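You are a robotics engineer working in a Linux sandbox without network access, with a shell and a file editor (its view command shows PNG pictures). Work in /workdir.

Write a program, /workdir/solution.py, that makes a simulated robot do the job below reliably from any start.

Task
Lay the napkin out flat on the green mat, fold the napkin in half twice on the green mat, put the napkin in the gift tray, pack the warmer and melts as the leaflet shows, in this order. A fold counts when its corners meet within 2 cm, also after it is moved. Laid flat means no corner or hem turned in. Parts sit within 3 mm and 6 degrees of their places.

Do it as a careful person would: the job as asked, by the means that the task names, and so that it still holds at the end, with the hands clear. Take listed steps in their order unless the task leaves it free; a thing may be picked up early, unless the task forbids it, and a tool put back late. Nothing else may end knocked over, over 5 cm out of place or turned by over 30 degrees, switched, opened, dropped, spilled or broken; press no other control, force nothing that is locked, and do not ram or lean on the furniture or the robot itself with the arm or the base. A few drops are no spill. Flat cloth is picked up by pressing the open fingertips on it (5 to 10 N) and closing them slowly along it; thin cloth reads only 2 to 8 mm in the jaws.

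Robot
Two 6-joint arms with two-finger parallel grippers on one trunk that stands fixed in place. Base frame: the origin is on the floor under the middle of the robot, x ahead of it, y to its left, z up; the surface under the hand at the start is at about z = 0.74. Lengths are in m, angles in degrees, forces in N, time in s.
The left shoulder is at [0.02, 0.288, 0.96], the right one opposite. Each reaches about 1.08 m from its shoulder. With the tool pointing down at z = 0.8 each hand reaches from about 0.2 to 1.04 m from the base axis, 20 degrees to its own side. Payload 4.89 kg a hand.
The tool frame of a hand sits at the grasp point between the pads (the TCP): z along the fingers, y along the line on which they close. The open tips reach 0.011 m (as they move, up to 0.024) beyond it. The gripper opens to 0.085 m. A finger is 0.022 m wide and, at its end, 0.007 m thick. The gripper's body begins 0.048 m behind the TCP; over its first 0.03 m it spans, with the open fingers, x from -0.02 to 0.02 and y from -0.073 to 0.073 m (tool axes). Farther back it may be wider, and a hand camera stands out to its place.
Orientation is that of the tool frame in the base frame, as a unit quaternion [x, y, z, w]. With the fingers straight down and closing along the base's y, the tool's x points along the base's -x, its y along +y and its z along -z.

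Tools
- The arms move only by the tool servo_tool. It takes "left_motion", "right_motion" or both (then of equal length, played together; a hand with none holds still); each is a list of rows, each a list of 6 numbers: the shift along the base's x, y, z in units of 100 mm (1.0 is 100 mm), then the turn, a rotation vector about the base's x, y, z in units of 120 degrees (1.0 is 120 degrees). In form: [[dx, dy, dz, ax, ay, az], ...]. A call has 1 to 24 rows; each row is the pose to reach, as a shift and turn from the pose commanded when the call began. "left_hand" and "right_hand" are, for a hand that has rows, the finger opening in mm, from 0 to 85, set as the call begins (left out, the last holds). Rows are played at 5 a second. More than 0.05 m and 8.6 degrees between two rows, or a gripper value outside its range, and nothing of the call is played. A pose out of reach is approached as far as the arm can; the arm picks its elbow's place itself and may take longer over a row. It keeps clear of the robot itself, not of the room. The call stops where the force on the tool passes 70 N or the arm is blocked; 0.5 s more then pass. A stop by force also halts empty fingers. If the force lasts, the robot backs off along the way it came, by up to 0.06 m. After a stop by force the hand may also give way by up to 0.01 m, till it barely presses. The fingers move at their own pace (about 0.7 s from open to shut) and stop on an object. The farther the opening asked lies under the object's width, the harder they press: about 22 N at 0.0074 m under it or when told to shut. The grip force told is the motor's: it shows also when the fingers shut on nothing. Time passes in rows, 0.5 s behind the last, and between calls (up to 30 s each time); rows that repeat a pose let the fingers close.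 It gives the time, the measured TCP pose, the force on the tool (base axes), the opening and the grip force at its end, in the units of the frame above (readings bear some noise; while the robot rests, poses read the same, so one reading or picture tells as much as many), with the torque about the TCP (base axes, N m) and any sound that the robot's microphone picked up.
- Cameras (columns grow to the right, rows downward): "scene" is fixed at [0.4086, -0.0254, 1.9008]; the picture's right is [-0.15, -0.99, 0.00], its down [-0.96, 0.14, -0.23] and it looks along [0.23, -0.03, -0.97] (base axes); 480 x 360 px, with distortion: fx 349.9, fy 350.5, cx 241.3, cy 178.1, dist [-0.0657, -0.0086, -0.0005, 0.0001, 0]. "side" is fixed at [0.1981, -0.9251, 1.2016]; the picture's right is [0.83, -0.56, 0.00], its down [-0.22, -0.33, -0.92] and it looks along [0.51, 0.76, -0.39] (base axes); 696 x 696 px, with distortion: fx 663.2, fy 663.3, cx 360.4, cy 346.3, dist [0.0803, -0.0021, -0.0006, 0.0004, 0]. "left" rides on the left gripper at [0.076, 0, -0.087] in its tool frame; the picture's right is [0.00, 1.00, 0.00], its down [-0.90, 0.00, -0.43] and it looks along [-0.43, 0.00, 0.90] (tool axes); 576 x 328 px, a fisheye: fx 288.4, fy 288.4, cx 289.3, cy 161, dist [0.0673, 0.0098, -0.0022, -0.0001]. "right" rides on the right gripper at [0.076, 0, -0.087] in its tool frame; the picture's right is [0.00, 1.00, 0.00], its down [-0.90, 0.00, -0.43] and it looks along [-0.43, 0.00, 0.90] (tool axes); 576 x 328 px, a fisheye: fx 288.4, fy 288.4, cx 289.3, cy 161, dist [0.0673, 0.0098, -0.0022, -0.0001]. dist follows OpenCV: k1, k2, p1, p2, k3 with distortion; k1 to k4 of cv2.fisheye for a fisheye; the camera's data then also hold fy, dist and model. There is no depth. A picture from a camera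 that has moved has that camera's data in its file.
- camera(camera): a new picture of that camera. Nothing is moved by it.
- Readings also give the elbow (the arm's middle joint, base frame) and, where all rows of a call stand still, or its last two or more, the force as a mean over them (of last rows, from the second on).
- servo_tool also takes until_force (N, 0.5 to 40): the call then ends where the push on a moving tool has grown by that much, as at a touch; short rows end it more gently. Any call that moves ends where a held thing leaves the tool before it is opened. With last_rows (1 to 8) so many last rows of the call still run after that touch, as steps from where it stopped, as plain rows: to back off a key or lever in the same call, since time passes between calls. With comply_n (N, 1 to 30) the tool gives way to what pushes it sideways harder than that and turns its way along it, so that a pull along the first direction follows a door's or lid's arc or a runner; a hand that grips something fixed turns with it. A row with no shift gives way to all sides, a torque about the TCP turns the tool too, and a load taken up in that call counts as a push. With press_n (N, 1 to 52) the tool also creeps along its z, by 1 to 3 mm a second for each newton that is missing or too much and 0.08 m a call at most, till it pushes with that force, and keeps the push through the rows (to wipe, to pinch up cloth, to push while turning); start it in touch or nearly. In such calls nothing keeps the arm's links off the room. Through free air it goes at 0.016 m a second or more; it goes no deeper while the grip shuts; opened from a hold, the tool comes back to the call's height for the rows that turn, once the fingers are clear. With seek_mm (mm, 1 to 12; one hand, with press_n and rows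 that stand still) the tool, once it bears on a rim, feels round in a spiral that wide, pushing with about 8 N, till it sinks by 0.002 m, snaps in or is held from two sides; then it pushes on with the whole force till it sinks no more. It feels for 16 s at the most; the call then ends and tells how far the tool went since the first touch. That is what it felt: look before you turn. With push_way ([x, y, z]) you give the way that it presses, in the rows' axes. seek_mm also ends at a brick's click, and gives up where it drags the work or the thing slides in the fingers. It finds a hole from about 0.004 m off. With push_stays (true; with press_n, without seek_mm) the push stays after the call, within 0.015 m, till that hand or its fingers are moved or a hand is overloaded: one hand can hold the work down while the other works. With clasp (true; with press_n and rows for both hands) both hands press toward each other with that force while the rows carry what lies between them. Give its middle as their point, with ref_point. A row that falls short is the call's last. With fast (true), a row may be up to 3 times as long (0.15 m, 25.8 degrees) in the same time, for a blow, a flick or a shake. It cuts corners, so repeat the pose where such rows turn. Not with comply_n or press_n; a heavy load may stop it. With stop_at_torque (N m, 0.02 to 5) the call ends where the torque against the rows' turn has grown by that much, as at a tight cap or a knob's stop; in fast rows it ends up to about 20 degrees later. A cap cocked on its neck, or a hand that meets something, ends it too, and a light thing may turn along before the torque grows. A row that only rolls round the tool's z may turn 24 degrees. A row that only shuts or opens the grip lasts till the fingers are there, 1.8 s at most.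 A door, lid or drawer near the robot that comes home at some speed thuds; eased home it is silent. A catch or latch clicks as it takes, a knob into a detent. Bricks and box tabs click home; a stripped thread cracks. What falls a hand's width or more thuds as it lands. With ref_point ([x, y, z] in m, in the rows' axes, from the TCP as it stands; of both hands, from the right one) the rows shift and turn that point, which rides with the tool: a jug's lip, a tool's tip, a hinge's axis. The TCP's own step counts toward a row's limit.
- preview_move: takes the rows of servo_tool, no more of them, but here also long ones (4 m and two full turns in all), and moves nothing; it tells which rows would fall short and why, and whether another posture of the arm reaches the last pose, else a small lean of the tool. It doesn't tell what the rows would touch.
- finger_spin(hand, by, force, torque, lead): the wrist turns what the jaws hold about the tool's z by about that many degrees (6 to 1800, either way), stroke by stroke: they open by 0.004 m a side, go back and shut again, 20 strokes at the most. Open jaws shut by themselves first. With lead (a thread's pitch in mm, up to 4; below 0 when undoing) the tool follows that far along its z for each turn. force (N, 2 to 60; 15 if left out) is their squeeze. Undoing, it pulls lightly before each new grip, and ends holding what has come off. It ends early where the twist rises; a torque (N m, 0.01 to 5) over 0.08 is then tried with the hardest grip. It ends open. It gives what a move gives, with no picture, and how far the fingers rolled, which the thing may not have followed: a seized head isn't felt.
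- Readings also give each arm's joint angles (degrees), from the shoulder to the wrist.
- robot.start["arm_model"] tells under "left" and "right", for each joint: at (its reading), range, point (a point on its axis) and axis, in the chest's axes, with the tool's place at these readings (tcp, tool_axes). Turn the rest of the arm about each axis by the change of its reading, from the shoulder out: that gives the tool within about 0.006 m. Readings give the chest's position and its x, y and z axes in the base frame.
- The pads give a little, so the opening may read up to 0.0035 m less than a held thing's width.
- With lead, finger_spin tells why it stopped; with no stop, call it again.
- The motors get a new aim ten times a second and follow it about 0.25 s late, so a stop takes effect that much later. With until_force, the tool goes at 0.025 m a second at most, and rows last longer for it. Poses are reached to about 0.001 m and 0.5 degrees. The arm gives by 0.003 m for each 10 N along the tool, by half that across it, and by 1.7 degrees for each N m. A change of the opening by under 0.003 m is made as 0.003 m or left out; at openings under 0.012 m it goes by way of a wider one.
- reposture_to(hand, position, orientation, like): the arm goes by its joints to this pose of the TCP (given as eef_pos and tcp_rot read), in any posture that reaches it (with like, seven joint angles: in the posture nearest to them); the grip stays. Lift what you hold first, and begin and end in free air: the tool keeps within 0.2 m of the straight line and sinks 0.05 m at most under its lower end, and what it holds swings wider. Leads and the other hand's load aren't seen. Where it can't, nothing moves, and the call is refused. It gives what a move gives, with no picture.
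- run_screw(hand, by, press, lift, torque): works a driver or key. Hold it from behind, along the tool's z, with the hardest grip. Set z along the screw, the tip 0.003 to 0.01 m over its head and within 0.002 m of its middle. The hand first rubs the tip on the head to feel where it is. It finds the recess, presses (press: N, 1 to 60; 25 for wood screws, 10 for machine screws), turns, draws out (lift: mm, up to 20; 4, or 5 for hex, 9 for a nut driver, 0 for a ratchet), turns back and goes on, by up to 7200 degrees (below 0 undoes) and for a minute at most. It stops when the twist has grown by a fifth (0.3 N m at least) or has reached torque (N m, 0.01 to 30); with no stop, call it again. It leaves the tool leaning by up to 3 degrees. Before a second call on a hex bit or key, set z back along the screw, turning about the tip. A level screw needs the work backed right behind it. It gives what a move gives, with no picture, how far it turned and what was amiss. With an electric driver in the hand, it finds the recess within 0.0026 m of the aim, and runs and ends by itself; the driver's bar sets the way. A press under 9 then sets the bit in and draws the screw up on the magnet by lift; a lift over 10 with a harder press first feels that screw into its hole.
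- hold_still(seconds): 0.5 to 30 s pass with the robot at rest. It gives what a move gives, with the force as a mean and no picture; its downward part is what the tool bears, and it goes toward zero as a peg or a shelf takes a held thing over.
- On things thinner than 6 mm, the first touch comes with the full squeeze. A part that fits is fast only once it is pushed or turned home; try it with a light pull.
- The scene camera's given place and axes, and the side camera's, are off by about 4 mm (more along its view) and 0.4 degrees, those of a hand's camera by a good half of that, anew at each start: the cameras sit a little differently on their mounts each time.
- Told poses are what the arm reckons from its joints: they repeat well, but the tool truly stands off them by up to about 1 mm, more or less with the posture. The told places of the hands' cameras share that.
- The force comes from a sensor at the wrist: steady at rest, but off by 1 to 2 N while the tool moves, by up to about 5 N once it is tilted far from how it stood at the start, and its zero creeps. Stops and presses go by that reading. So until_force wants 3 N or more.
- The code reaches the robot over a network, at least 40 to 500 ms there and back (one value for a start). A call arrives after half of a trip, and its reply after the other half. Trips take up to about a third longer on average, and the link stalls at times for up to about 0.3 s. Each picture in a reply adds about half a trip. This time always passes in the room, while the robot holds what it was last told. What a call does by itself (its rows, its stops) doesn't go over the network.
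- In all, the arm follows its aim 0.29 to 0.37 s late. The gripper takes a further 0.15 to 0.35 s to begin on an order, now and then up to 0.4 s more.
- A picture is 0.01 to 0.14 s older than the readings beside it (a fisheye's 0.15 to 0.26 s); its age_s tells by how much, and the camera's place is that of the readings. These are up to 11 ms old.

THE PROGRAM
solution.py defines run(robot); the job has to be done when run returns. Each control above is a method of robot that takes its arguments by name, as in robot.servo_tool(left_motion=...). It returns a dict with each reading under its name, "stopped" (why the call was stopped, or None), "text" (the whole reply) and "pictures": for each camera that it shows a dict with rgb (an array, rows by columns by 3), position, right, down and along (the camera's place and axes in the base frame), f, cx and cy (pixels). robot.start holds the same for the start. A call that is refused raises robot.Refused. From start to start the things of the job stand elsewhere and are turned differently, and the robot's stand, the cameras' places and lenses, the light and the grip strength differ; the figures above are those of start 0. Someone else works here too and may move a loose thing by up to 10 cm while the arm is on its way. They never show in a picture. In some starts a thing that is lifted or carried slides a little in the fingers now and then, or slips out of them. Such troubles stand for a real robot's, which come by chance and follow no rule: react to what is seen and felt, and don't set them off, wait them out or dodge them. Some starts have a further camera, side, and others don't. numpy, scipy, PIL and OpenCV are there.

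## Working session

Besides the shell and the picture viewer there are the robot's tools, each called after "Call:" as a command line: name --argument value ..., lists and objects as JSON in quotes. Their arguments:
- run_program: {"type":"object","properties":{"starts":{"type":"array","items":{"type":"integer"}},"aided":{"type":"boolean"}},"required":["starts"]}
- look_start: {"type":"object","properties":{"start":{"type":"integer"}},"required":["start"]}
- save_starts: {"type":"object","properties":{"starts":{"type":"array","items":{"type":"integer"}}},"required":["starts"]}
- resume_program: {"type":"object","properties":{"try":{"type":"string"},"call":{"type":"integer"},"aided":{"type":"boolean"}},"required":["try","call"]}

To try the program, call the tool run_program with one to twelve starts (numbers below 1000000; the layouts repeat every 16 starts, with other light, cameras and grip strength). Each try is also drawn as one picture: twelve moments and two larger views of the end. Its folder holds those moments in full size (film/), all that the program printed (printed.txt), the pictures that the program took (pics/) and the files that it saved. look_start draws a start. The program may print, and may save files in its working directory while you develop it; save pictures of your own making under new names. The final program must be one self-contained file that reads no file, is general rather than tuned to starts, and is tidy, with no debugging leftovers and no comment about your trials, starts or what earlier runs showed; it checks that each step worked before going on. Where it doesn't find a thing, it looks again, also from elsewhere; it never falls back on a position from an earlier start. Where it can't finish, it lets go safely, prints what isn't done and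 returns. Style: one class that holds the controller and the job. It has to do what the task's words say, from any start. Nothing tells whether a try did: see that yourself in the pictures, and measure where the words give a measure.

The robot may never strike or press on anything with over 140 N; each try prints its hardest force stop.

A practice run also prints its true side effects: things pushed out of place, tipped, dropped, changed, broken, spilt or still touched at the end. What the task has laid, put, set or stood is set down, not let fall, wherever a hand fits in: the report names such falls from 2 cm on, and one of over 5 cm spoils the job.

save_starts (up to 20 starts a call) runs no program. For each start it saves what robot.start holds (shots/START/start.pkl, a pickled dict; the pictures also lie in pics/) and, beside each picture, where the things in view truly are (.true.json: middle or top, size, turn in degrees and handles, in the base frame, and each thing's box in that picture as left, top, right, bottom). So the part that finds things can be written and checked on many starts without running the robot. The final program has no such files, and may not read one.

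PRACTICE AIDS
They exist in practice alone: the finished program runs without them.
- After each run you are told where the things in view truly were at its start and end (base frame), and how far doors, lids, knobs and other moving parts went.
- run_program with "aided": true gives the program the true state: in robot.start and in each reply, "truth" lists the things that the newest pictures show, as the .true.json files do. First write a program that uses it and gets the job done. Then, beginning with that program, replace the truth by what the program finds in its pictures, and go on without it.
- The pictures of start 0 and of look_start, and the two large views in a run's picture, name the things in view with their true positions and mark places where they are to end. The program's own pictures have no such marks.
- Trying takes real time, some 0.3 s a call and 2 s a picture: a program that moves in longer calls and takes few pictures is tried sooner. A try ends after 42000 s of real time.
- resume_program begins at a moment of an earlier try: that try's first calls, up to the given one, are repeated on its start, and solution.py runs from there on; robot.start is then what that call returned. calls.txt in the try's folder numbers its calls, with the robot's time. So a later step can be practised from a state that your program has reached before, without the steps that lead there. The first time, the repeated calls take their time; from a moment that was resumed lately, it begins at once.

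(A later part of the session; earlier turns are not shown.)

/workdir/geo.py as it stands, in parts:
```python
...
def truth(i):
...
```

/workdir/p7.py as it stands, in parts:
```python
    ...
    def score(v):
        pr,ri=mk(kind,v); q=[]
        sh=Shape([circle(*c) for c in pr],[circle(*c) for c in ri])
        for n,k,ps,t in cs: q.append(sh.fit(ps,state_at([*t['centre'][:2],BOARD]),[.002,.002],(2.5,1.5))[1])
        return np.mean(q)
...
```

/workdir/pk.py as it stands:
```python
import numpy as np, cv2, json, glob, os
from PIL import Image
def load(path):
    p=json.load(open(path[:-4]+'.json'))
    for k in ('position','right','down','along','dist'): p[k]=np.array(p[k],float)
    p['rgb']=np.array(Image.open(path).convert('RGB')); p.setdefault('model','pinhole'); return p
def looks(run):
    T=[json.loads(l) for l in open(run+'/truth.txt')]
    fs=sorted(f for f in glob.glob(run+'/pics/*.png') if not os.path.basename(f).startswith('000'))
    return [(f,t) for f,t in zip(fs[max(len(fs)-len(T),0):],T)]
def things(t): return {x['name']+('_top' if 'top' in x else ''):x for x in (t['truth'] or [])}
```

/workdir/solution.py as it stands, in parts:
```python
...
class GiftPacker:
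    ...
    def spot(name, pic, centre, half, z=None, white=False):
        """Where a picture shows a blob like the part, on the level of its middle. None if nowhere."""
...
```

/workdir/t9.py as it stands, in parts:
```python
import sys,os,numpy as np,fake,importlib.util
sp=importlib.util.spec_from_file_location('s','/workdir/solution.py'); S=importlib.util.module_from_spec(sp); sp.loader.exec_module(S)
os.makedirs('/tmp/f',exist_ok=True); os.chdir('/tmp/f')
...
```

```bash
cd /workdir; cat src/f_pack.py; cat src/run42.py src/run43.py
```

```text
    # ------------------------------------------------------------------ packing the parts

    def move(self, *poses, speed=0.24, opening=None, **options):
        grip = None if opening is None else {"right": 1000 * opening}
        return self.go({"right": list(poses)}, speed, grip, **options)

    def watch(self, hand="right"):
        """A picture from a hand, once it has come to rest."""
        self.stay([hand])
        return self.look(hand)

    def view(self, xy, z, yaw, hand="right"):
        now, path = self.pose(hand), [self.aim(hand, xy, z, yaw)]
        if norm(now[:2] - xy) > 0.03:
            path = [self.raised(hand, 0.89), self.aim(hand, xy, max(z, 0.89), yaw)] + path
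        elif now[2] < z - 0.02:
            path = [self.raised(hand, z - 0.02)] + path
        self.go({hand: path}, grip={hand: 85} if now[2] > z - 0.03 else None)
        return self.watch(hand)

    def overviews(self):
        for x, y, z, yaw in ((-0.16, -0.54, 1.1, 0), (-0.02, -0.6, 1.03, 50), (-0.02, -0.38, 1.03, -50)):
            yield self.view(self.on_mat(x, y), z, yaw)

    def find_tray(self):
        """Find the tray from above, then fix its place from close by."""
        for pic in self.overviews():
            tray = self.spot_tray(pic)
            if tray is not None:
                self.tray = tray
                self.spot_loose(pic, self.on_tray(0.0, -0.25), (0.2, 0.17))
                if self.fit_sockets("right"):
                    return True
        return False

    def spot_loose(self, pic, centre, half):
        spots = {name: self.spot(name, pic, centre, half) for name in PARTS if name not in self.packed}
        self.loose.update({name: spot for name, spot in spots.items() if spot is not None})
        return spots

    def fit_sockets(self, hand):
        """Look at the free sockets. This tells the tray's place and, the first time, how the hand's camera sits."""
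        first = hand not in self.camera_errors
        stands = [(0.03, 0.0, 1.03, 0), (0.1, -0.02, 0.87, -85), (0.085, 0.0, 0.85, 0), (0.1, 0.0, 0.87, 85)]
        pics = [self.view(self.on_tray(x, y), z, yaw, hand)
                for x, y, z, yaw in (stands if first else [(0.09, 0.0, 0.9, 0)])]
        shape = sockets(name for name in list(PARTS)[1:] if name not in self.packed)
        spread = [0.01, 0.01, 0, 0, 0, 0.05 * (len(shape.rims) > 1)] + first * (3 * [0.003] + 3 * [0.005])
        state, share = shape.fit(pics, shape.snap(pics, self.tray, 0.012), spread, (6, 4, 2.5, 1.5))
        self.w("calib", hand, np.round(state * 1000, 1).tolist(), share)
        if share < 0.55:
            return False
        self.tray = state_at(state[:3], state[3:6])
        self.camera_errors.setdefault(hand, state[6:])
        return True

    def leads(self, name):
        """Places at which a part may be: where it was last, then what views from above show."""
        if name in self.loose:
            yield self.loose[name]
        for half in ((0.2, 0.17), (0.26, 0.42)):
            for pic in self.overviews():
                near = self.spot_loose(pic, self.on_tray(0.0, -0.25), half)[name]
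                if near is not None:
                    yield near

    def find(self, name):
        """The state of a loose part, and posts for the other parts round it. None if it is not seen."""
        part = PARTS[name]
        for near in self.leads(name):
            by_stack = self.packed and norm(near[:2] - self.seat_of("warmer")[:2]) < 0.11
            z = max(near[2] + part.half + 0.085, 0.89 * bool(by_stack))
            pics = [self.view(near[:2], z, -40)]
            nearer = self.spot(name, pics[0], near[:2], (0.09, 0.09), near[2])
            if nearer is None:
                continue
            if norm(nearer - near) > 0.02:
                near, pics = nearer, [self.view(nearer[:2], z, -40)]
            pics.append(self.view(near[:2], z, 40))
            state = self.stance(name, pics, near)
            self.report(name, "stance", state, sorted([(round(q, 2), round(tilt_of(s)), round(heading(axis_of(s)))) for s, q in self.fits])[::-1][:5])
            if state is not None:
                self.loose[name] = state[:3]
                spots = list(self.loose.items())
                spots += [(other, self.spot(other, pic, state[:2], (0.11, 0.11)))
                          for pic in pics for other in self.loose]
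                return state, [(*spot[:2], PARTS[other].radius, spot[2] + PARTS[other].half) for other, spot in spots
                               if other != name and spot is not None and norm(spot[:2] - state[:2]) > 0.025]
        return None, []

    def seat_of(self, name):
        part = PARTS[name]
        return np.append(self.on_tray(*part.seat[:2]), part.seat[2] + part.half)

    def posts(self, loose):
        """What a hand must keep off, as upright posts (x, y, radius, top): the rim, the napkin, the leaflet, parts."""
        (x, y), steps = TRAY / 2 - 0.0035, np.linspace(-1, 1, 60)
        posts = [(*self.on_tray(*point), 0.0035, RIM) for s in steps
                 for point in ((x, s * y), (-x, s * y), (0.048, s * y), (s * x, y), (s * x, -y))]
        posts += [(*self.on_tray(0.235 + back, 0.35 * s - 0.1), 0.03, TABLE + 2.7 * back + 0.03)
                  for s in steps for back in (0.0, 0.02, 0.045, 0.09)]
        posts += [(*self.seat_of(name)[:2], PARTS[name].radius + 0.002, self.seat_of(name)[2] + PARTS[name].half)
                  for name in self.packed]
        return np.array(posts + loose)

    def clearance(self, pose, opening, posts, load=()):
        points = pose[:3] + self.attitude(pose).apply(np.concatenate([*hand_boxes(opening), *load]))
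        beside = norm(points[:, None, :2] - posts[:, :2]) - posts[:, 2]
        return np.maximum(beside, points[:, None, 2] - posts[:, 3]).min()

    def roomiest(self, poses, opening, posts):
        """The pose that leaves the most room, and of equal ones the least turned."""
        return max(poses, key=lambda pose: min(self.clearance(pose, opening, posts), 0.01) - 2e-5 * abs(pose[3])
                   - (not self.reaches("right", pose + 0.1 * UP)))

    def gripping(self, part, middle, yaw, lean=(0.0, 0.0), depth=None):
        """The pose in which the fingertips reach `depth` past a part's middle."""
        depth = part.half - part.hold if depth is None else depth
        return self.placed(middle[:2], middle[2], yaw, lean, finger_reach(2 * part.radius) - depth)

    def grips(self, part):
        return -0.005 < self.width("right") - 2 * part.radius < 0.003 and self.now["right_grasp_force"] > 5

    def take(self, name, state, pose):
        """Shut the jaws on a part, after a last look from close by. Tells whether they hold it."""
        part = PARTS[name]
        above = 2 * part.half - part.hold + 0.012 + 0.012 * (tilt_of(state) > 10)
        self.move(pose + max(self.pose("right")[2] - pose[2], above) * UP, pose + above * UP,
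                  opening=2 * part.radius + 0.014)
        again, share = body(part).fit([self.watch()], state, [0.003, 0.003], (6, 4, 2.5, 1.5))
        self.report(name, "last", again, round(share, 2))
        pose = pose + np.pad(again[:2] - state[:2], (0, 4))
        if share < 0.4:
            return False
        if self.move(pose + (above - 0.006) * UP, pose, speed=0.025, until_force=8):
            if self.pose("right")[2] - pose[2] > 0.008:
                return False
            self.move(self.pose("right") + 0.002 * UP)
        self.stay(["right"], grip=2000 * part.radius - 8)
        self.handled.add(name)
        return self.grips(part)

    def release(self, part, wider=0.0045):
        self.stay(["right"], grip=max(2000 * part.radius + 1000 * wider, 1000 * self.width("right")))
        self.move(self.pose("right") + 0.035 * UP, speed=0.08)

    def ferry(self, name, goal, posts):
        """Carry a part to over a pose, as low as the things on the way allow. Tells whether it is still held."""
        part, start = PARTS[name], self.pose("right")
        path, load = np.linspace(start, goal, 16), [circle(part.radius, finger_reach(2 * part.radius) + part.hold)]
        for z in np.arange(start[2] + 0.02, 1.0, 0.01):
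            path[:, 2] = np.maximum(path[:, 2], z)
            if min(self.clearance(pose, 2 * part.radius, posts, load) for pose in path) > 0.012:
                break
        stopped = self.move(*path, speed=0.15)
        self.loose[name] = np.append(self.pose("right")[:2], BOARD + part.half)
        return not stopped and self.grips(part)

    def set_down(self, name, goal, posts):
        if self.ferry(name, goal, posts):
            self.move(goal + 0.012 * UP, speed=0.1)
            self.move(goal - 0.006 * UP, speed=0.01, until_force=4)

    def stand_up(self, name, state, loose):
        """Turn a part up, or from its top onto its side, and set it down on a free spot of the board."""
        part, posts, tilt = PARTS[name], self.posts(loose), min(tilt_of(state), 90.0)
        low, high = min(tilt / 2, 20.0), min(tilt - min(tilt / 2, 20.0), 46.0)
        ways = [heading(axis_of(state))] if tilt_of(state) < 170 else range(105, 256, 30)
        leans = {wrap(way + turn): (-first * unit(way), second * unit(way))
                 for way in ways for turn, first, second in ((0, high, low), (180, low, high))}
        pose = self.roomiest([self.gripping(part, state, yaw, first, 0.007) for yaw, (first, _) in leans.items()],
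                             2 * part.radius + 0.014, posts)
        spots = [self.on_tray(x, y) for x in np.arange(-0.1, 0.07, 0.04) for y in np.arange(-0.3, -0.17, 0.04)]
        goals = [self.gripping(part, [*xy, BOARD + part.half + 0.005], pose[3], leans[pose[3]][1], 0.007)
                 for xy in spots]
        if self.take(name, state, pose):
            self.set_down(name, max(goals, key=lambda goal: min(self.clearance(goal, 0.085, posts), 0.015)
                                    + min((norm(posts[:, :2] - goal[:2]) - posts[:, 2]).min(), 0.07)
                                    - (not self.reaches("right", goal + 0.05 * UP))), posts)
        self.release(part, 0.014)

    def sight(self, name, pic, held):
        """Where a picture shows the socket or the part that the held part goes into. None if not near its place."""
        part, xy = PARTS[name], self.seat_of(name)[:2]
        hidden = Shape.pixels(pic, 1.08 * body(part).solid, held)
        cv2.fillConvexPoly(pic["free"], cv2.convexHull(hidden.astype(np.int32)), 0)
        if part.mouth[1] == BLOCK:
            shape, guess = Shape([], [circle(*part.mouth)]), state_at([*xy, 0.0])
        else:
            shape, guess = body(PARTS[self.packed[-1]]), state_at(self.seat_of(self.packed[-1]))
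        state, share = shape.fit([pic], guess, [0.003, 0.003], (6, 4, 2.5, 1.5))
        self.w("mouth", np.round((state[:2] - xy) * 1000, 1), round(share, 2))
        if share < 0.5 or norm(state[:2] - xy) > 0.005:
            return None
        if part.mouth[1] == BLOCK:
            self.tray[:2] += state[:2] - xy
            return state[:2]
        return (state[:2] + xy) / 2

    def insert(self, name, state, loose):
        """Take a part to its seat and lower it by touch. Tells whether it was let go there."""
        part, posts, seat = PARTS[name], self.posts(loose), self.seat_of(name)
        sunk, rest = part.mouth[1] - part.seat[2], BOARD + part.half
        level = np.append(state[:2], rest if abs(state[2] - rest) < 0.004 else state[2])
        origin = self.roomiest([self.gripping(part, level, yaw) for yaw in range(-100, 101, 10)],
                               2 * part.radius + 0.014, posts)
        pose = self.roomiest([self.gripping(part, seat, yaw) for yaw in range(-100, 101, 5)],
                             2 * part.radius + 0.005, posts)
        ahead = np.array([*(0.7 * part.radius * unit(pose[3])), 0.032 + sunk, 0, 0, 0])
        if not (self.take(name, state, origin) and self.ferry(name, pose + ahead, posts)):
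            return False
        pic, now = self.watch(), self.pose("right")
        nominal = state_at(now[:3] + seat - pose[:3])
        held = body(part).fit([pic], nominal, [0.002, 0.002, 0.004, 0.1, 0.1], (6, 4, 2.5, 1.5))[0]
        self.report(name, "held", held, np.round(self.attitude(now).inv().apply(held[:3] - nominal[:3]) * 1000, 1))
        target = self.sight(name, pic, held)
        if target is None:
            self.set_down(name, origin, posts)
            self.release(part)
            self.find_tray()
            return False
        pose[:2] = target
        if self.move(np.array([*target, *now[2:]]), pose + (min(sunk, 0.007) + 0.006) * UP, speed=0.1):
            return False
        self.move(pose - 0.003 * UP, speed=0.008, until_force=5)
        self.w("short", round((self.pose("right")[2] - pose[2]) * 1000, 1))
        if self.grips(part) and name != "red melt" and self.pose("right")[2] - pose[2] > 0.003:
            self.stay(["right"], press_n=8, seek_mm=4)
            self.w("short", round((self.pose("right")[2] - pose[2]) * 1000, 1))
        return self.grips(part)

    def seated(self, name):
        """Look at a part in its seat from two sides. Returns its state, or None, and whether it sits well."""
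        part, seat = PARTS[name], self.seat_of(name)
        pics = [self.view(seat[:2], max(seat[2] + part.half + 0.07, 0.875 * ("dish" in self.packed)), yaw)
                for yaw in (-20, 60)]
        shape = body(part, (part.mouth[1] - part.seat[2]) * (part.mouth[1] == BLOCK))
        state, share = shape.fit(pics, shape.snap(pics, state_at(seat), 0.006), [0.005, 0.005, 0.005, 0.15, 0.15])
        self.report(name, "check", state, np.round((state[:3] - seat) * 1000, 1), round(share, 2))
        pale = name in ("warmer", "dish")
        if share < 0.45 or not pale and self.spot(name, pics[0], seat[:2], (0.015, 0.015), seat[2]) is None:
            return None, False
        off = state[:3] - seat
        sits = norm(off[:2]) < (0.0026 if name == "red melt" else 0.007) and off[2] < 0.0035
        sits = sits and (name == "tealight" or tilt_of(state) < 6)
        if sits and part.mouth[1] == BLOCK and norm(off[:2]) > 0.002:
            self.tray[:2] += off[:2]
        return state, sits

    def press_home(self, name, state):
        """Press on a part's top with both fingertips."""
        part = PARTS[name]
        opening, top = 2 * part.radius - 0.014, self.seat_of(name)[2] + part.half
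        pose = self.roomiest([self.placed(state[:2], top, yaw, (0, 0), finger_reach(opening))
                              for yaw in range(-100, 101, 10)], opening, self.posts([]))
        self.move(pose + 0.04 * UP, pose + 0.012 * UP, opening=opening)
        self.move(pose - 0.003 * UP, speed=0.008, until_force=6)
        self.move(pose + 0.04 * UP, speed=0.1)

    def pack(self, name):
        """Find a part, put it in its seat and check it there; start over where it slips or sits badly."""
        part, state, loose = PARTS[name], None, []
        for _ in range(8):
            if state is None:
                state, loose = self.find(name)
            if state is None:
                return False
            if tilt_of(state) > 9:
                self.stand_up(name, state, loose)
                state = None
                continue
            placed, state = self.insert(name, state, loose), None
            self.release(part)
            if placed:
                state, sits = self.seated(name)
                if state is not None and not sits and name != "red melt":
                    self.press_home(name, state)
                    state, sits = self.seated(name)
                if sits:
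                    self.packed.append(name)
                    del self.loose[name]
                    return True
        return False

def run(robot):
    c=Dev(robot); c.fits=[]; c.CAP=840
    try:
        c.find_mat(); c.go({"left": c.park("left")}); c.find_tray()
        for name in PARTS:
            if not c.pack(name): print('failed',name); break
        c.clear_hands()
    except TimeoutError: print('cap')
    raise SystemError('parts-only experiment')
def run(robot):
    c=Dev(robot); c.fits=[]; c.CAP=560
    small=['purple melt','orange melt','green melt','pink melt']; j=start_no()
    try:
        c.find_mat(); c.go({"left": c.park("left")}); c.find_tray()
        for name in (small[j%4],small[(j+1+j//4%3)%4]):
            state,loose=c.find(name)
            c.w('P',name,'SETUP 1'); c.stand_up(name,state_at(state[:3]-0.001*UP[:3],[np.pi,0,0]),loose)
            state,loose=c.find(name)
            if state is not None and 60<tilt_of(state)<120:
                c.w('P',name,'SETUP 2'); c.stand_up(name,upended(state),loose)
            c.w('P',name,'PACK'); print(name,c.pack(name))
        c.clear_hands()
    except TimeoutError: print('cap')
    raise SystemError('flip experiment')
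```

```bash
cd /workdir; ls runs/064_start215/pics | sed -n '1,200p' | grep png | tr '\n' ' ' | cut -c1-900; echo; sed -n '/c185.3\] P green melt SETUP/,/c213.4\] bevel/p' runs/064_start215/log.txt | cut -c1-200; cat runs/064_start215/truth.txt | tail -12 | cut -c1-250; cat src/a2_parts.py | sed -n 1,50p
```

```text
000_left.png 000_right.png 000_scene.png 000_side.png 005_right.png 008_right.png 012_right.png 016_right.png 019_right.png 023_right.png 027_right.png 030_right.png 043_right.png 047_right.png 051_right.png 064_right.png 068_right.png 072_right.png 085_right.png 088_right.png 092_right.png 104_right.png 107_right.png 111_right.png 117_right.png 126_right.png 130_right.png 133_right.png 137_right.png 140_right.png 151_right.png 155_right.png 158_right.png 161_right.png 165_right.png 168_right.png 177_right.png 180_right.png 184_right.png 192_right.png 196_right.png 199_right.png 208_right.png 211_right.png 214_right.png 223_right.png 226_right.png 229_right.png 238_right.png 241_right.png 245_right.png 253_right.png 257_right.png 260_right.png 268_right.png 272_right.png 275_right.png 

[182s c185.3] P green melt SETUP 1
[184s c187.7]    servo_tool {'right_motion': 5, 'right_hand': 43.0}  |r [0.5937, -0.3785, 0.8145][45.0, 14.0, 14.0] F[0.0, -0.4, -0.3] w0.0432 g0.1
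[184s c188.7]    servo_tool {'right_motion': 1}  |r [0.5936, -0.3784, 0.8143][45.0, 14.0, 14.0] F[-0.1, -0.7, -0.4] w0.0432 g0.0
[185s c188.7]    look right 26
[185s c188.7] P green melt last [596.4, -375.4, 762.4] tilt 180 0.86 TRUE [0.598, -0.374, 0.762] 0 err [-1.6, -1.4, 0.4]
[187s c191.6]    servo_tool {'until_force': 8, 'right_motion': 9}  |r [0.5921, -0.3792, 0.7781][45.0, 14.0, 14.0] F[-0.3, -0.5, -0.1] w0.0432 g0.2
[190s c193.8]    servo_tool {'right_motion': 1, 'right_hand': 21.0}  |r [0.5921, -0.3792, 0.7781][45.0, 14.0, 14.0] F[-0.4, -1.0, 0.0] w0.03 g38.1
[194s c196.6]    servo_tool {'right_motion': 10}  |r [0.5386, -0.3779, 0.7981][45.0, -33.0, -32.0] F[1.1, 0.5, 1.8] w0.03 g38.2
[195s c197.7]    servo_tool {'right_motion': 1}  |r [0.5392, -0.3774, 0.7952][45.0, -33.0, -33.0] F[-0.5, -2.2, 13.4] w0.03 g38.7
[198s c199.0]    servo_tool {'until_force': 4, 'right_motion': 12} STOP stopped in row 3 (right hand): the force on the tool changed by as much as was asked; the commanded pose now lies on the row's l
[198s c199.0]       TEXT stopped in row 3 (right hand): the force on the tool changed by as much as was asked; the commanded pose now lies on the row's line, as far along as the tool got
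[200s c200.4]    servo_tool {'right_motion': 1, 'right_hand': 43.0}  |r [0.538, -0.3773, 0.7952][45.0, -32.0, -33.0] F[1.4, 0.4, 1.5] w0.0435 g0.0
[201s c202.1]    servo_tool {'right_motion': 4}  |r [0.5382, -0.3771, 0.8301][45.0, -32.0, -32.0] F[0.9, 0.4, 1.3] w0.0435 g0.0
[204s c205.7]    servo_tool {'right_motion': 14, 'right_hand': 85.0}  |r [0.5389, -0.3777, 0.8579][-40.0, -0.0, 0.0] F[0.4, -0.2, 0.4] w0.0849 g0.1
[204s c206.8]    servo_tool {'right_motion': 1}  |r [0.539, -0.3777, 0.8579][-40.0, -0.0, 0.0] F[0.2, -0.3, 0.3] w0.0849 g0.1
[205s c206.8]    look right 27
[206s c208.1]    servo_tool {'right_motion': 1, 'right_hand': 85.0}  |r [0.5279, -0.3994, 0.8579][-40.0, -0.0, -0.0] F[0.2, -0.3, 0.4] w0.0849 g0.1
[207s c209.1]    servo_tool {'right_motion': 1}  |r [0.528, -0.3994, 0.8579][-40.0, -0.0, -0.0] F[0.1, -0.3, 0.4] w0.0849 g0.1
[208s c209.1]    look right 28
[210s c212.4]    servo_tool {'right_motion': 11, 'right_hand': 85.0}  |r [0.5278, -0.3998, 0.858][40.0, 0.0, 0.0] F[-0.1, 0.2, 0.4] w0.0849 g0.0
[211s c213.4]    servo_tool {'right_motion': 1}  |r [0.5278, -0.3998, 0.858][40.0, 0.0, 0.0] F[-0.2, -0.2, 0.4] w0.0849 g0.1
[212s c213.4]    look right 29
[212s c213.4] bevel green melt 5.58
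{"cam": "right", "n": 42, "pos": [0.47046932016275206, -0.3487889572123193, 0.9443465143081496], "truth": [{"name": "napkin", "centre": [0.651, 0.195, 0.762], "corners": [[0.554, 0.209, 0.753], [0.657, 0.106, 0.751], [0.737, 0.228, 0.75], [0.681, 0.2
{"cam": "right", "n": 43, "pos": [0.4685348540826825, -0.4452045603695997, 0.944853765895221], "truth": [{"name": "napkin", "centre": [0.651, 0.195, 0.762], "corners": [[0.554, 0.209, 0.753], [0.657, 0.106, 0.751], [0.737, 0.228, 0.75], [0.681, 0.287
{"cam": "right", "n": 44, "pos": [0.4526199906282179, -0.3961972605895471, 0.8950452084544681], "truth": [{"name": "napkin", "centre": [0.651, 0.195, 0.762], "corners": [[0.554, 0.209, 0.753], [0.657, 0.106, 0.751], [0.737, 0.228, 0.75], [0.681, 0.28
{"cam": "right", "n": 45, "pos": [0.4712659050031007, -0.34818598518634414, 0.9450447246751441], "truth": [{"name": "napkin", "centre": [0.651, 0.195, 0.762], "corners": [[0.554, 0.209, 0.753], [0.657, 0.106, 0.751], [0.737, 0.228, 0.75], [0.681, 0.2
{"cam": "right", "n": 46, "pos": [0.4692322963617463, -0.44629922705889064, 0.9440596557378446], "truth": [{"name": "napkin", "centre": [0.651, 0.195, 0.762], "corners": [[0.554, 0.209, 0.753], [0.657, 0.106, 0.751], [0.737, 0.228, 0.75], [0.681, 0.2
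{"cam": "right", "n": 47, "pos": [0.4521351924676576, -0.39569461678255496, 0.894152850030281], "truth": [{"name": "napkin", "centre": [0.651, 0.195, 0.762], "corners": [[0.554, 0.209, 0.753], [0.657, 0.106, 0.751], [0.737, 0.228, 0.75], [0.681, 0.28
{"cam": "right", "n": 48, "pos": [0.4711694886368626, -0.34738983539407936, 0.9441462525686168], "truth": [{"name": "napkin", "centre": [0.651, 0.195, 0.762], "corners": [[0.554, 0.209, 0.753], [0.657, 0.106, 0.751], [0.737, 0.228, 0.75], [0.681, 0.2
{"cam": "right", "n": 49, "pos": [0.4687428063260644, -0.44460189644336834, 0.9441535191580666], "truth": [{"name": "napkin", "centre": [0.651, 0.195, 0.762], "corners": [[0.554, 0.209, 0.753], [0.657, 0.106, 0.751], [0.737, 0.228, 0.75], [0.681, 0.2
{"cam": "right", "n": 50, "pos": [0.45201954143803785, -0.39629148021694727, 0.8947506429131321], "truth": [{"name": "napkin", "centre": [0.651, 0.195, 0.762], "corners": [[0.554, 0.209, 0.753], [0.657, 0.106, 0.751], [0.737, 0.228, 0.75], [0.681, 0.
{"cam": "right", "n": 51, "pos": [0.4713731629348041, -0.3488845299859414, 0.9432522434996747], "truth": [{"name": "napkin", "centre": [0.651, 0.195, 0.762], "corners": [[0.554, 0.209, 0.753], [0.657, 0.106, 0.751], [0.737, 0.228, 0.75], [0.681, 0.28
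{"cam": "right", "n": 52, "pos": [0.46884624824558413, -0.4443070361096505, 0.943447165635518], "truth": [{"name": "napkin", "centre": [0.651, 0.195, 0.762], "corners": [[0.554, 0.209, 0.753], [0.657, 0.106, 0.751], [0.737, 0.228, 0.75], [0.681, 0.28
{"cam": "right", "n": 53, "pos": [0.4526143062073514, -0.3958949929836679, 0.8955452640826543], "truth": [{"name": "napkin", "centre": [0.651, 0.195, 0.762], "corners": [[0.554, 0.209, 0.753], [0.657, 0.106, 0.751], [0.737, 0.228, 0.75], [0.681, 0.28
BOARD = 0.752
BOARD_GREY = 95.0      # a view is scaled to show the board in this grey before white is looked for
BLOCK = 0.772          # the top of the tray's socket block
RIM = 0.778
BAY_FLOOR = 0.758
TRAY = np.array([0.317, 0.222])
BAY = -0.047           # from the tray's middle to that of its bay, along x
UP = np.array([0, 0, 1.0, 0, 0, 0])


# profile and rims: circles (radius, height); hue and vivid: see likeness; seat: from the tray's middle;
# mouth: the circle (radius, z) that the part goes into; hold: the fingertips' height on the part.
class Part(namedtuple("Part", "profile rims hue vivid seat mouth hold")):
    radius = property(lambda self: max(self.profile)[0])
    half = property(lambda self: self.profile[-1][1] / 2)


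MELT = ([(0.0138, 0.0), (0.0145, 0.001), (0.0145, 0.0178), (0.012, 0.021)], [(0.0145, 0.018)])
PARTS = {
    "tealight": Part([(0.019, 0.0), (0.019, 0.017)], [(0.019, 0.017)], 84, 0.55,
                     (0.105, 0.0548, 0.758), (0.0296, BLOCK), 0.011),
    "warmer": Part([(0.029, 0.0), (0.029, 0.0576)], [(0.029, 0.0576), (0.0244, 0.0576)], 183, 0.2,
                   (0.105, 0.0548, 0.765), (0.0296, BLOCK), 0.03),
    "dish": Part([(0.024, 0.0), (0.0292, 0.008), (0.0292, 0.021)], [(0.0292, 0.021)], None, 0.0,
                 (0.105, 0.0548, 0.816), (0.0291, 0.8226), 0.009),
    "red melt": Part(*MELT, 1, 0.7, (0.105, 0.0548, 0.826), (0.0292, 0.837), 0.012),
    "purple melt": Part(*MELT, -55, 0.45, (0.1304, -0.0718, 0.765), (0.0157, BLOCK), 0.009),
    "orange melt": Part(*MELT, 59, 0.6, (0.1304, -0.0201, 0.765), (0.0157, BLOCK), 0.012),
    "green melt": Part(*MELT, 132, 0.35, (0.0796, -0.0718, 0.765), (0.0157, BLOCK), 0.009),
    "pink melt": Part(*MELT, -20, 0.3, (0.0796, -0.0201, 0.765), (0.0157, BLOCK), 0.009),
}


def circle(radius, z, x=0.0, y=0.0):
    return np.column_stack([radius * unit(np.arange(0, 360, 7.5)).T + (x, y), np.full(48, z)])


def nudged(pic, error):
    """The picture with its camera shifted and turned a little, in the camera's own axes."""
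    axes = np.array([pic["right"], pic["down"], pic["along"]])
    right, down, along = Rotation.from_rotvec(error[3:]).as_matrix() @ axes
    return dict(pic, position=pic["position"] + error[:3] @ axes, right=right, down=down, along=along)


def finger_reach(opening):
    """How far the fingertips stand beyond the TCP."""
    return 0.057 * np.sqrt(1 - (opening / 0.114 - 0.096) ** 2) - 0.0322


def hand_boxes(opening):
```

View /workdir/runs/064_start215/pics/165_right.png

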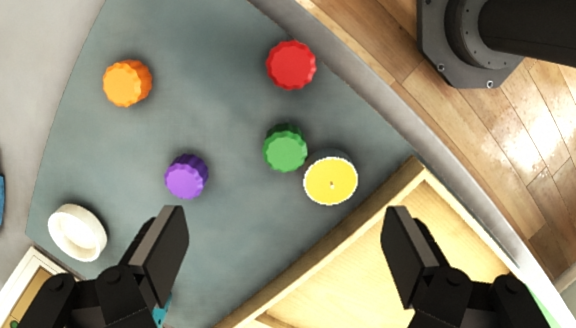

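```bash
cd /workdir; cat src/e_parts_vision.py; python3 - <<'P'
import json
L=[json.loads(l) for l in open('runs/064_start215/truth.txt')]
for l in L[::6]:
    print(l['n'],[(t['name'],t.get('middle') or t.get('centre')) for t in l['truth'] if t['name'] in ('tealight','green melt','gift tray')])
P
```

```text
    # ------------------------------------------------------------------ seeing the tray and the parts

    def on_tray(self, x, y):
        return self.tray[:2] + Rotation.from_rotvec(self.tray[3:6]).apply([x, y, 0.0])[:2]

    def spot_tray(self, pic):
        """The state of the tray: the oblong that is warmer in colour than all around it."""
        cell = 0.002
        xy = grid(self.mat + (-0.06, -0.42), 0.36, 0.4, cell)
        rgb, seen = top_view(pic, xy, RIM)
        red, yellow = tints(cv2.GaussianBlur(rgb, (0, 0), 0.7))
        warmth = np.where(seen, np.clip(red + yellow, 0.0, 0.6) * (red > -0.05), 0.25).astype(np.float32)
        local, best = grid((0, 0), 0.21, 0.21, cell), (0.08, None)
        for yaw in np.arange(-24, 25, 1.5):
            beyond = (np.abs(local @ np.column_stack([unit(yaw), unit(yaw + 90)])) - TRAY / 2).max(-1)
            inside, outside = (beyond > -0.012) & (beyond < 0), (beyond > 0) & (beyond < 0.012)
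            score = cv2.filter2D(warmth, -1, np.float32(inside / inside.sum() - outside / outside.sum()))
            if score.max() > best[0]:
                best = (score.max(), state_at([*xy.reshape(-1, 2)[np.argmax(score)], 0.0], [0, 0, np.radians(yaw)]))
        if best[1] is None:
            return None
        shape = sockets(name for name in PARTS if name not in self.packed)
        state, share = shape.fit([pic], shape.snap([pic], best[1], 0.024), [0.01, 0.01, 0, 0, 0, 0.03])
        return state if share > 0.5 else None

    @staticmethod
    def spot(name, pic, centre, half, z=None, white=False):
        """Where a picture shows a blob like the part, on the level of its middle. None if nowhere."""
        part, cell = PARTS[name]._replace(hue=None) if white else PARTS[name], 0.0015
        radius, z = part.radius, BOARD + part.half if z is None else z
        xy = grid(centre, half[0] + 2 * radius, half[1] + 2 * radius, cell)
        rgb, seen = top_view(pic, xy, z)
        greys = rgb[seen & (rgb.min(-1) > 0.65 * rgb.max(-1))]
        if part.hue is None and len(greys):
            rgb *= BOARD_GREY / np.clip(np.percentile(greys, 25, axis=0), 40.0, 120.0)
        alike = np.float32(likeness(part, cv2.GaussianBlur(rgb, (0, 0), 0.7)) * seen)
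        alike = cv2.morphologyEx(alike, cv2.MORPH_CLOSE, disc(0.8 * radius / cell))
        out = norm(grid((0, 0), 2 * radius, 2 * radius, cell)) / radius
        inside, around = out < 1.05, (out > 1.3) & (out < 1.9)
        score = cv2.filter2D(alike, -1, np.float32(inside / inside.sum() - 1.3 * around / around.sum()))
        score[(np.abs(xy - centre) > half).any(-1)] = 0.0
        if score.max() < 0.22:
            return None
        peak = xy.reshape(-1, 2)[np.argmax(score)]
        return np.append(xy[(score > 0.9 * score.max()) & (norm(xy - peak) < radius)].mean(0), z)

    def stance(self, name, pics, near):
        """How a part stands or lies, from pictures of two places. None if they do not bear it out."""
        part = PARTS[name]
        spots = [self.spot(name, pic, near[:2], (0.06, 0.06), near[2]) for pic in pics]
        coloured = [spot for spot in spots if spot is not None]
        if name == "tealight" and len(coloured) == 1:
            spots = [self.spot(name, pic, coloured[0][:2], (0.02, 0.02), near[2], white=True) if spot is None else spot
                     for spot, pic in zip(spots, pics)]
        if any(spot is None for spot in spots):
            return None
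        rays = [(spot - pic["position"]) / norm(spot - pic["position"]) for spot, pic in zip(spots, pics)]
        across = [np.eye(3) - np.outer(ray, ray) for ray in rays]
        middle = np.linalg.solve(sum(across), sum(plane @ spot for plane, spot in zip(across, spots)))
        shape, spread = body(part), [0.01, 0.01, 0.01, 0.3, 0.3]
        half, fits = part.half, []
        for z in (BOARD + half, middle[2], middle[2] - half):
            fits.append(shape.fit(pics, shape.snap(pics, state_at([*middle[:2], z]), 0.01), spread))
        state, share = max(fits, key=lambda fit: fit[1])
        if share < 0.6 or tilt_of(state) > 6 or abs(state[2] - half - BOARD) > 0.003:
            turns = [np.radians(tilt) * np.append(unit(way), 0.0) for tilt in (40, 90) for way in range(0, 360, 45)]
            fits += [shape.fit(pics, state_at(middle, turn), spread, (6, 4, 2.5, 1.5)) for turn in turns]
            state, share = max(fits, key=lambda fit: fit[1] + 0.04 * (tilt_of(fit[0]) < 8))
        self.fits = fits
        if share < 0.35:
            return None
        ends = (state, upended(state))
        if tilt_of(state) > 60 and name == "tealight":
            return max(ends, key=lambda end: (np.mean(coloured, 0) - end[:3]) @ axis_of(end))
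        if tilt_of(state) > 60 and name.endswith("melt"):
            return min(ends, key=partial(self.outline_misfit, name, pics))
        self.w("bevel", name, round(float(self.bevel_contrast(pics, state)), 2))
        if tilt_of(state) < 9 and name.endswith("melt") and name in self.handled:
            if self.bevel_contrast(pics, state) < 1.9:
                return state_at(state[:3] - 0.003 * UP[:3], [np.pi, 0.0, 0.0])
        return state

    @staticmethod
    def bevel_contrast(pics, state):
        """How plainly a standing melt shows the bevel round its top. Upside down it is flat up to its edge."""
        steps = []
        for pic in pics:
            near_side = unit(heading(pic["position"][:2] - state[:2]) + np.arange(-90, 91, 7.5)).T
            rings = np.pad(np.multiply.outer([0.008, 0.0115], near_side), ((0, 0), (0, 0), (0, 1))) + 0.0092 * UP[:3]
            face, bevel = sample(pic["lab"], project(pic, state[:3] + rings))
            steps.append(norm(bevel - face))
        return np.mean(steps)

    @staticmethod
    def outline_misfit(name, pics, state):
        """How badly a part's outline in the pictures suits a state, whatever its place and the blur."""
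        part, ways = PARTS[name], unit(np.arange(0, 360, 7.5))
        solid, outlines = body(part).solid, []
        for pic in pics:
            size = norm(np.ptp(Shape.pixels(pic, solid, state), axis=0)) / 2
            offsets = grid((0, 0), size, size, 0.25)
            rgb = sample(np.float32(pic["rgb"]), project(pic, state[:3]) + offsets)
            colour = (rgb @ [[1, 0], [-1, 1], [0, -1]]) @ unit(part.hue) / (rgb.sum(-1) + 60)
            level = 0.3 * np.median(colour[norm(offsets) < size / 2]) + 0.7 * np.median(colour[norm(offsets) > size])
            outlines.append((offsets[largest(colour > level)] @ ways).max(0))
        slack = np.column_stack([*ways, np.ones(ways.shape[1])])

        def misses(turn):
            turned = state_at(state[:3], (Rotation.from_rotvec(turn) * Rotation.from_rotvec(state[3:6])).as_rotvec())
            off = (np.array([(Shape.pixels(pic, solid, turned) @ ways).max(0) for pic in pics]) - outlines).T
            return np.append(off - slack @ np.linalg.lstsq(slack, off, rcond=None)[0], 5 * turn)

        return optimize.least_squares(misses, np.zeros(3)).cost
1 [('gift tray', None), ('gift tray', [0.632, -0.207, 0.765])]
7 [('gift tray', None), ('gift tray', [0.632, -0.207, 0.765])]
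13 [('gift tray', None), ('gift tray', [0.632, -0.207, 0.765])]
19 [('gift tray', None), ('gift tray', [0.632, -0.207, 0.765])]
25 [('gift tray', None), ('gift tray', [0.631, -0.207, 0.765])]
31 [('gift tray', None), ('gift tray', [0.631, -0.207, 0.765])]
37 [('gift tray', None), ('gift tray', [0.631, -0.207, 0.765])]
43 [('gift tray', None), ('gift tray', [0.631, -0.207, 0.765])]
49 [('gift tray', None), ('gift tray', [0.631, -0.207, 0.765])]
```

```bash
cd /workdir; cat dish2.py | head -40; grep -n "def likeness" -A14 src/a2_parts.py; python3 - <<'P'
import json
L=[json.loads(l) for l in open('runs/064_start215/truth.txt')]
print([ (t['name'],t.get('centre') or t.get('middle')) for t in L[1]['truth']])
print([ (t['name'],t.get('centre') or t.get('middle')) for t in L[-1]['truth']])
P
```

```text
import json,glob,os,sys,numpy as np,cv2,re
from multiprocessing import Pool
from pk import load
import dishtest
def scored(file):
    s=open(file).read().replace("        if score.max() < 0.22:\n","        LAST[0] = score.max()\n        if score.max() < 0.22:\n")
    g={'LAST':[0]}; exec(compile(s,file,'exec'),g); return g
G=[scored('final_v1.py'),scored('final_v2.py')]
TR={201:(.732,-.107),202:(.682,-.207),203:(.682,-.207),204:(.532,-.107),205:(.582,-.107),206:(.632,-.107),207:(.732,-.207),208:(.632,-.257),209:(.732,-.207),210:(.682,-.207),211:(.582,-.257),212:(.682,-.057)}
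def one(c):
    s,k,f,d=c; pic=load(f); pic['free']=np.full(pic['rgb'].shape[:2],255,np.uint8); o=f"{s} {k} {os.path.basename(f)}"
    for g in G:
        for centre,half in ([(np.array(TR[s])+(0,-.25),(0.2,0.17)),(np.array(TR[s])+(0,-.25),(0.26,0.42))] if k=='over' else [(np.array(d),(0.09,0.09)),(np.array(d),(0.06,0.06))]):
            r=g['GiftPacker'].spot('dish',pic,centre,half)
            o+=" | %.2f %s"%(g['LAST'][0],'--' if r is None else '%.0f'%(1000*np.linalg.norm(r[:2]-d)))
    if k=='over':
        o+='   '
        for n in g['PARTS']:
            g['GiftPacker'].spot(n,pic,np.array(TR[s])+(0,-.25),(0.2,0.17)); o+=' %s %.2f'%(n[:3],g['LAST'][0])
    return o
if __name__=='__main__':
    with Pool(4) as p: print('\n'.join(p.map(one,dishtest.cases())))
65:def likeness(part, rgb):
66-    """From 0 to 1: how well colours suit a part, by their hue and vividness, or by being white."""
67-    red, yellow = tints(rgb)
68-    vivid, hue = np.hypot(red, yellow - 0.07), np.degrees(np.arctan2(yellow - 0.07, red))
69-    if part.hue is None:
70-        return np.clip((rgb[..., 2] - 120) / 80, 0, 1) * np.clip((0.3 - vivid) / 0.12, 0, 1)
71-    return np.exp(-0.5 * (wrap(hue - part.hue) / 11) ** 2) * np.clip((vivid - part.vivid) / 0.15, 0, 1)
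72-
73-
74-class Shape:
75-    """Circles that bound a solid, and circles that show as edges, to be fitted to pictures.
76-
77-    A state is the shape's position, its rotation vector and six numbers by which the camera is nudged.
78-    """
79-
[('napkin', [0.651, 0.195, 0.762]), ('green mat', None), ('gift tray', None), ('beeswax tealight', [0.539, -0.363, 0.764]), ('melt warmer', [0.755, -0.407, 0.781]), ('warmer dish', [0.719, -0.497, 0.762]), ('pink wax melt', [0.655, -0.426, 0.762]), ('green wax melt', [0.598, -0.374, 0.762]), ('orange wax melt', [0.559, -0.512, 0.762]), ('purple wax melt', [0.592, -0.44, 0.762]), ('red wax melt', [0.482, -0.431, 0.762]), ('gift tray', [0.632, -0.207, 0.765]), ('gift board', [0.636, -0.322, 0.746]), ('gift leaflet', [0.928, -0.344, 0.873])]
[('napkin', [0.651, 0.195, 0.762]), ('green mat', None), ('gift tray', None), ('beeswax tealight', [0.525, -0.358, 0.764]), ('melt warmer', [0.755, -0.407, 0.781]), ('warmer dish', [0.719, -0.497, 0.762]), ('pink wax melt', [0.711, -0.228, 0.775]), ('green wax melt', [0.529, -0.397, 0.762]), ('orange wax melt', [0.559, -0.512, 0.762]), ('purple wax melt', [0.592, -0.44, 0.762]), ('red wax melt', [0.482, -0.431, 0.762]), ('gift board', [0.636, -0.322, 0.746]), ('gift tray', [0.631, -0.207, 0.765]), ('gift leaflet', [0.928, -0.344, 0.873]), ('blue t-shirt', [0.827, -0.697, 0.775])]
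```

```bash
cd /workdir; cat > tea1.py <<'P'
import numpy as np,glob,json,cv2
from pk import load
s=open('solution.py').read().replace("        if score.max() < 0.22:\n","        LAST[0] = score.max()\n        if score.max() < 0.22:\n")
g={'LAST':[0]}; exec(compile(s,'s','exec'),g)
for f,d in (('005',(.539,-.363)),('023',(.539,-.363)),('133',(.539,-.363)),('137',(.539,-.363)),('165',(.525,-.358)),('161',(.525,-.358))):
    pic=load(f'runs/064_start215/pics/{f}_right.png'); pic['free']=np.full(pic['rgb'].shape[:2],255,np.uint8)
    r=g['GiftPacker'].spot('tealight',pic,np.array(d),(0.06,0.06))
    px=g['project'](pic,np.array([[d[0]+.008,d[1],.772]]))[0]
    rgb=pic['rgb'][int(px[1]),int(px[0])] if 0<=px[0]<576 and 0<=px[1]<328 else np.zeros(3)
    red,yel=g['tints'](np.float32(rgb)[None,None]); 
    print(f,r,round(g['LAST'][0],2),rgb,np.hypot(red,yel-.07).ravel(),np.degrees(np.arctan2(yel-.07,red)).ravel())
P
python3 tea1.py; grep -n "def tints" -A6 solution.py
```

```text
005 None 0.0 [255 244 137] [0.48458245] [84.94173]
023 None 0.0 [0. 0. 0.] [0.07] [-90.]
133 [ 0.53644118 -0.36675     0.7605    ] 0.84 [214 188  51] [1.1374184] [83.71272]
137 [ 0.53948529 -0.36211765  0.7605    ] 0.85 [240 210  61] [1.0880549] [83.19451]
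165 [ 0.5284898  -0.35585714  0.7605    ] 0.75 [255 243  93] [0.8416294] [86.81909]
161 [ 0.5253    -0.3611125  0.7605   ] 0.81 [217 187  59] [1.0085111] [81.84259]
115:def tints(rgb):
116-    """Red over green and green over blue, as logarithms: they hardly change with shade."""
117-    logs = np.log(rgb + 8.0)
118-    return logs[..., 0] - logs[..., 1], logs[..., 1] - logs[..., 2]
119-
120-
121-def terracotta(rgb):
```

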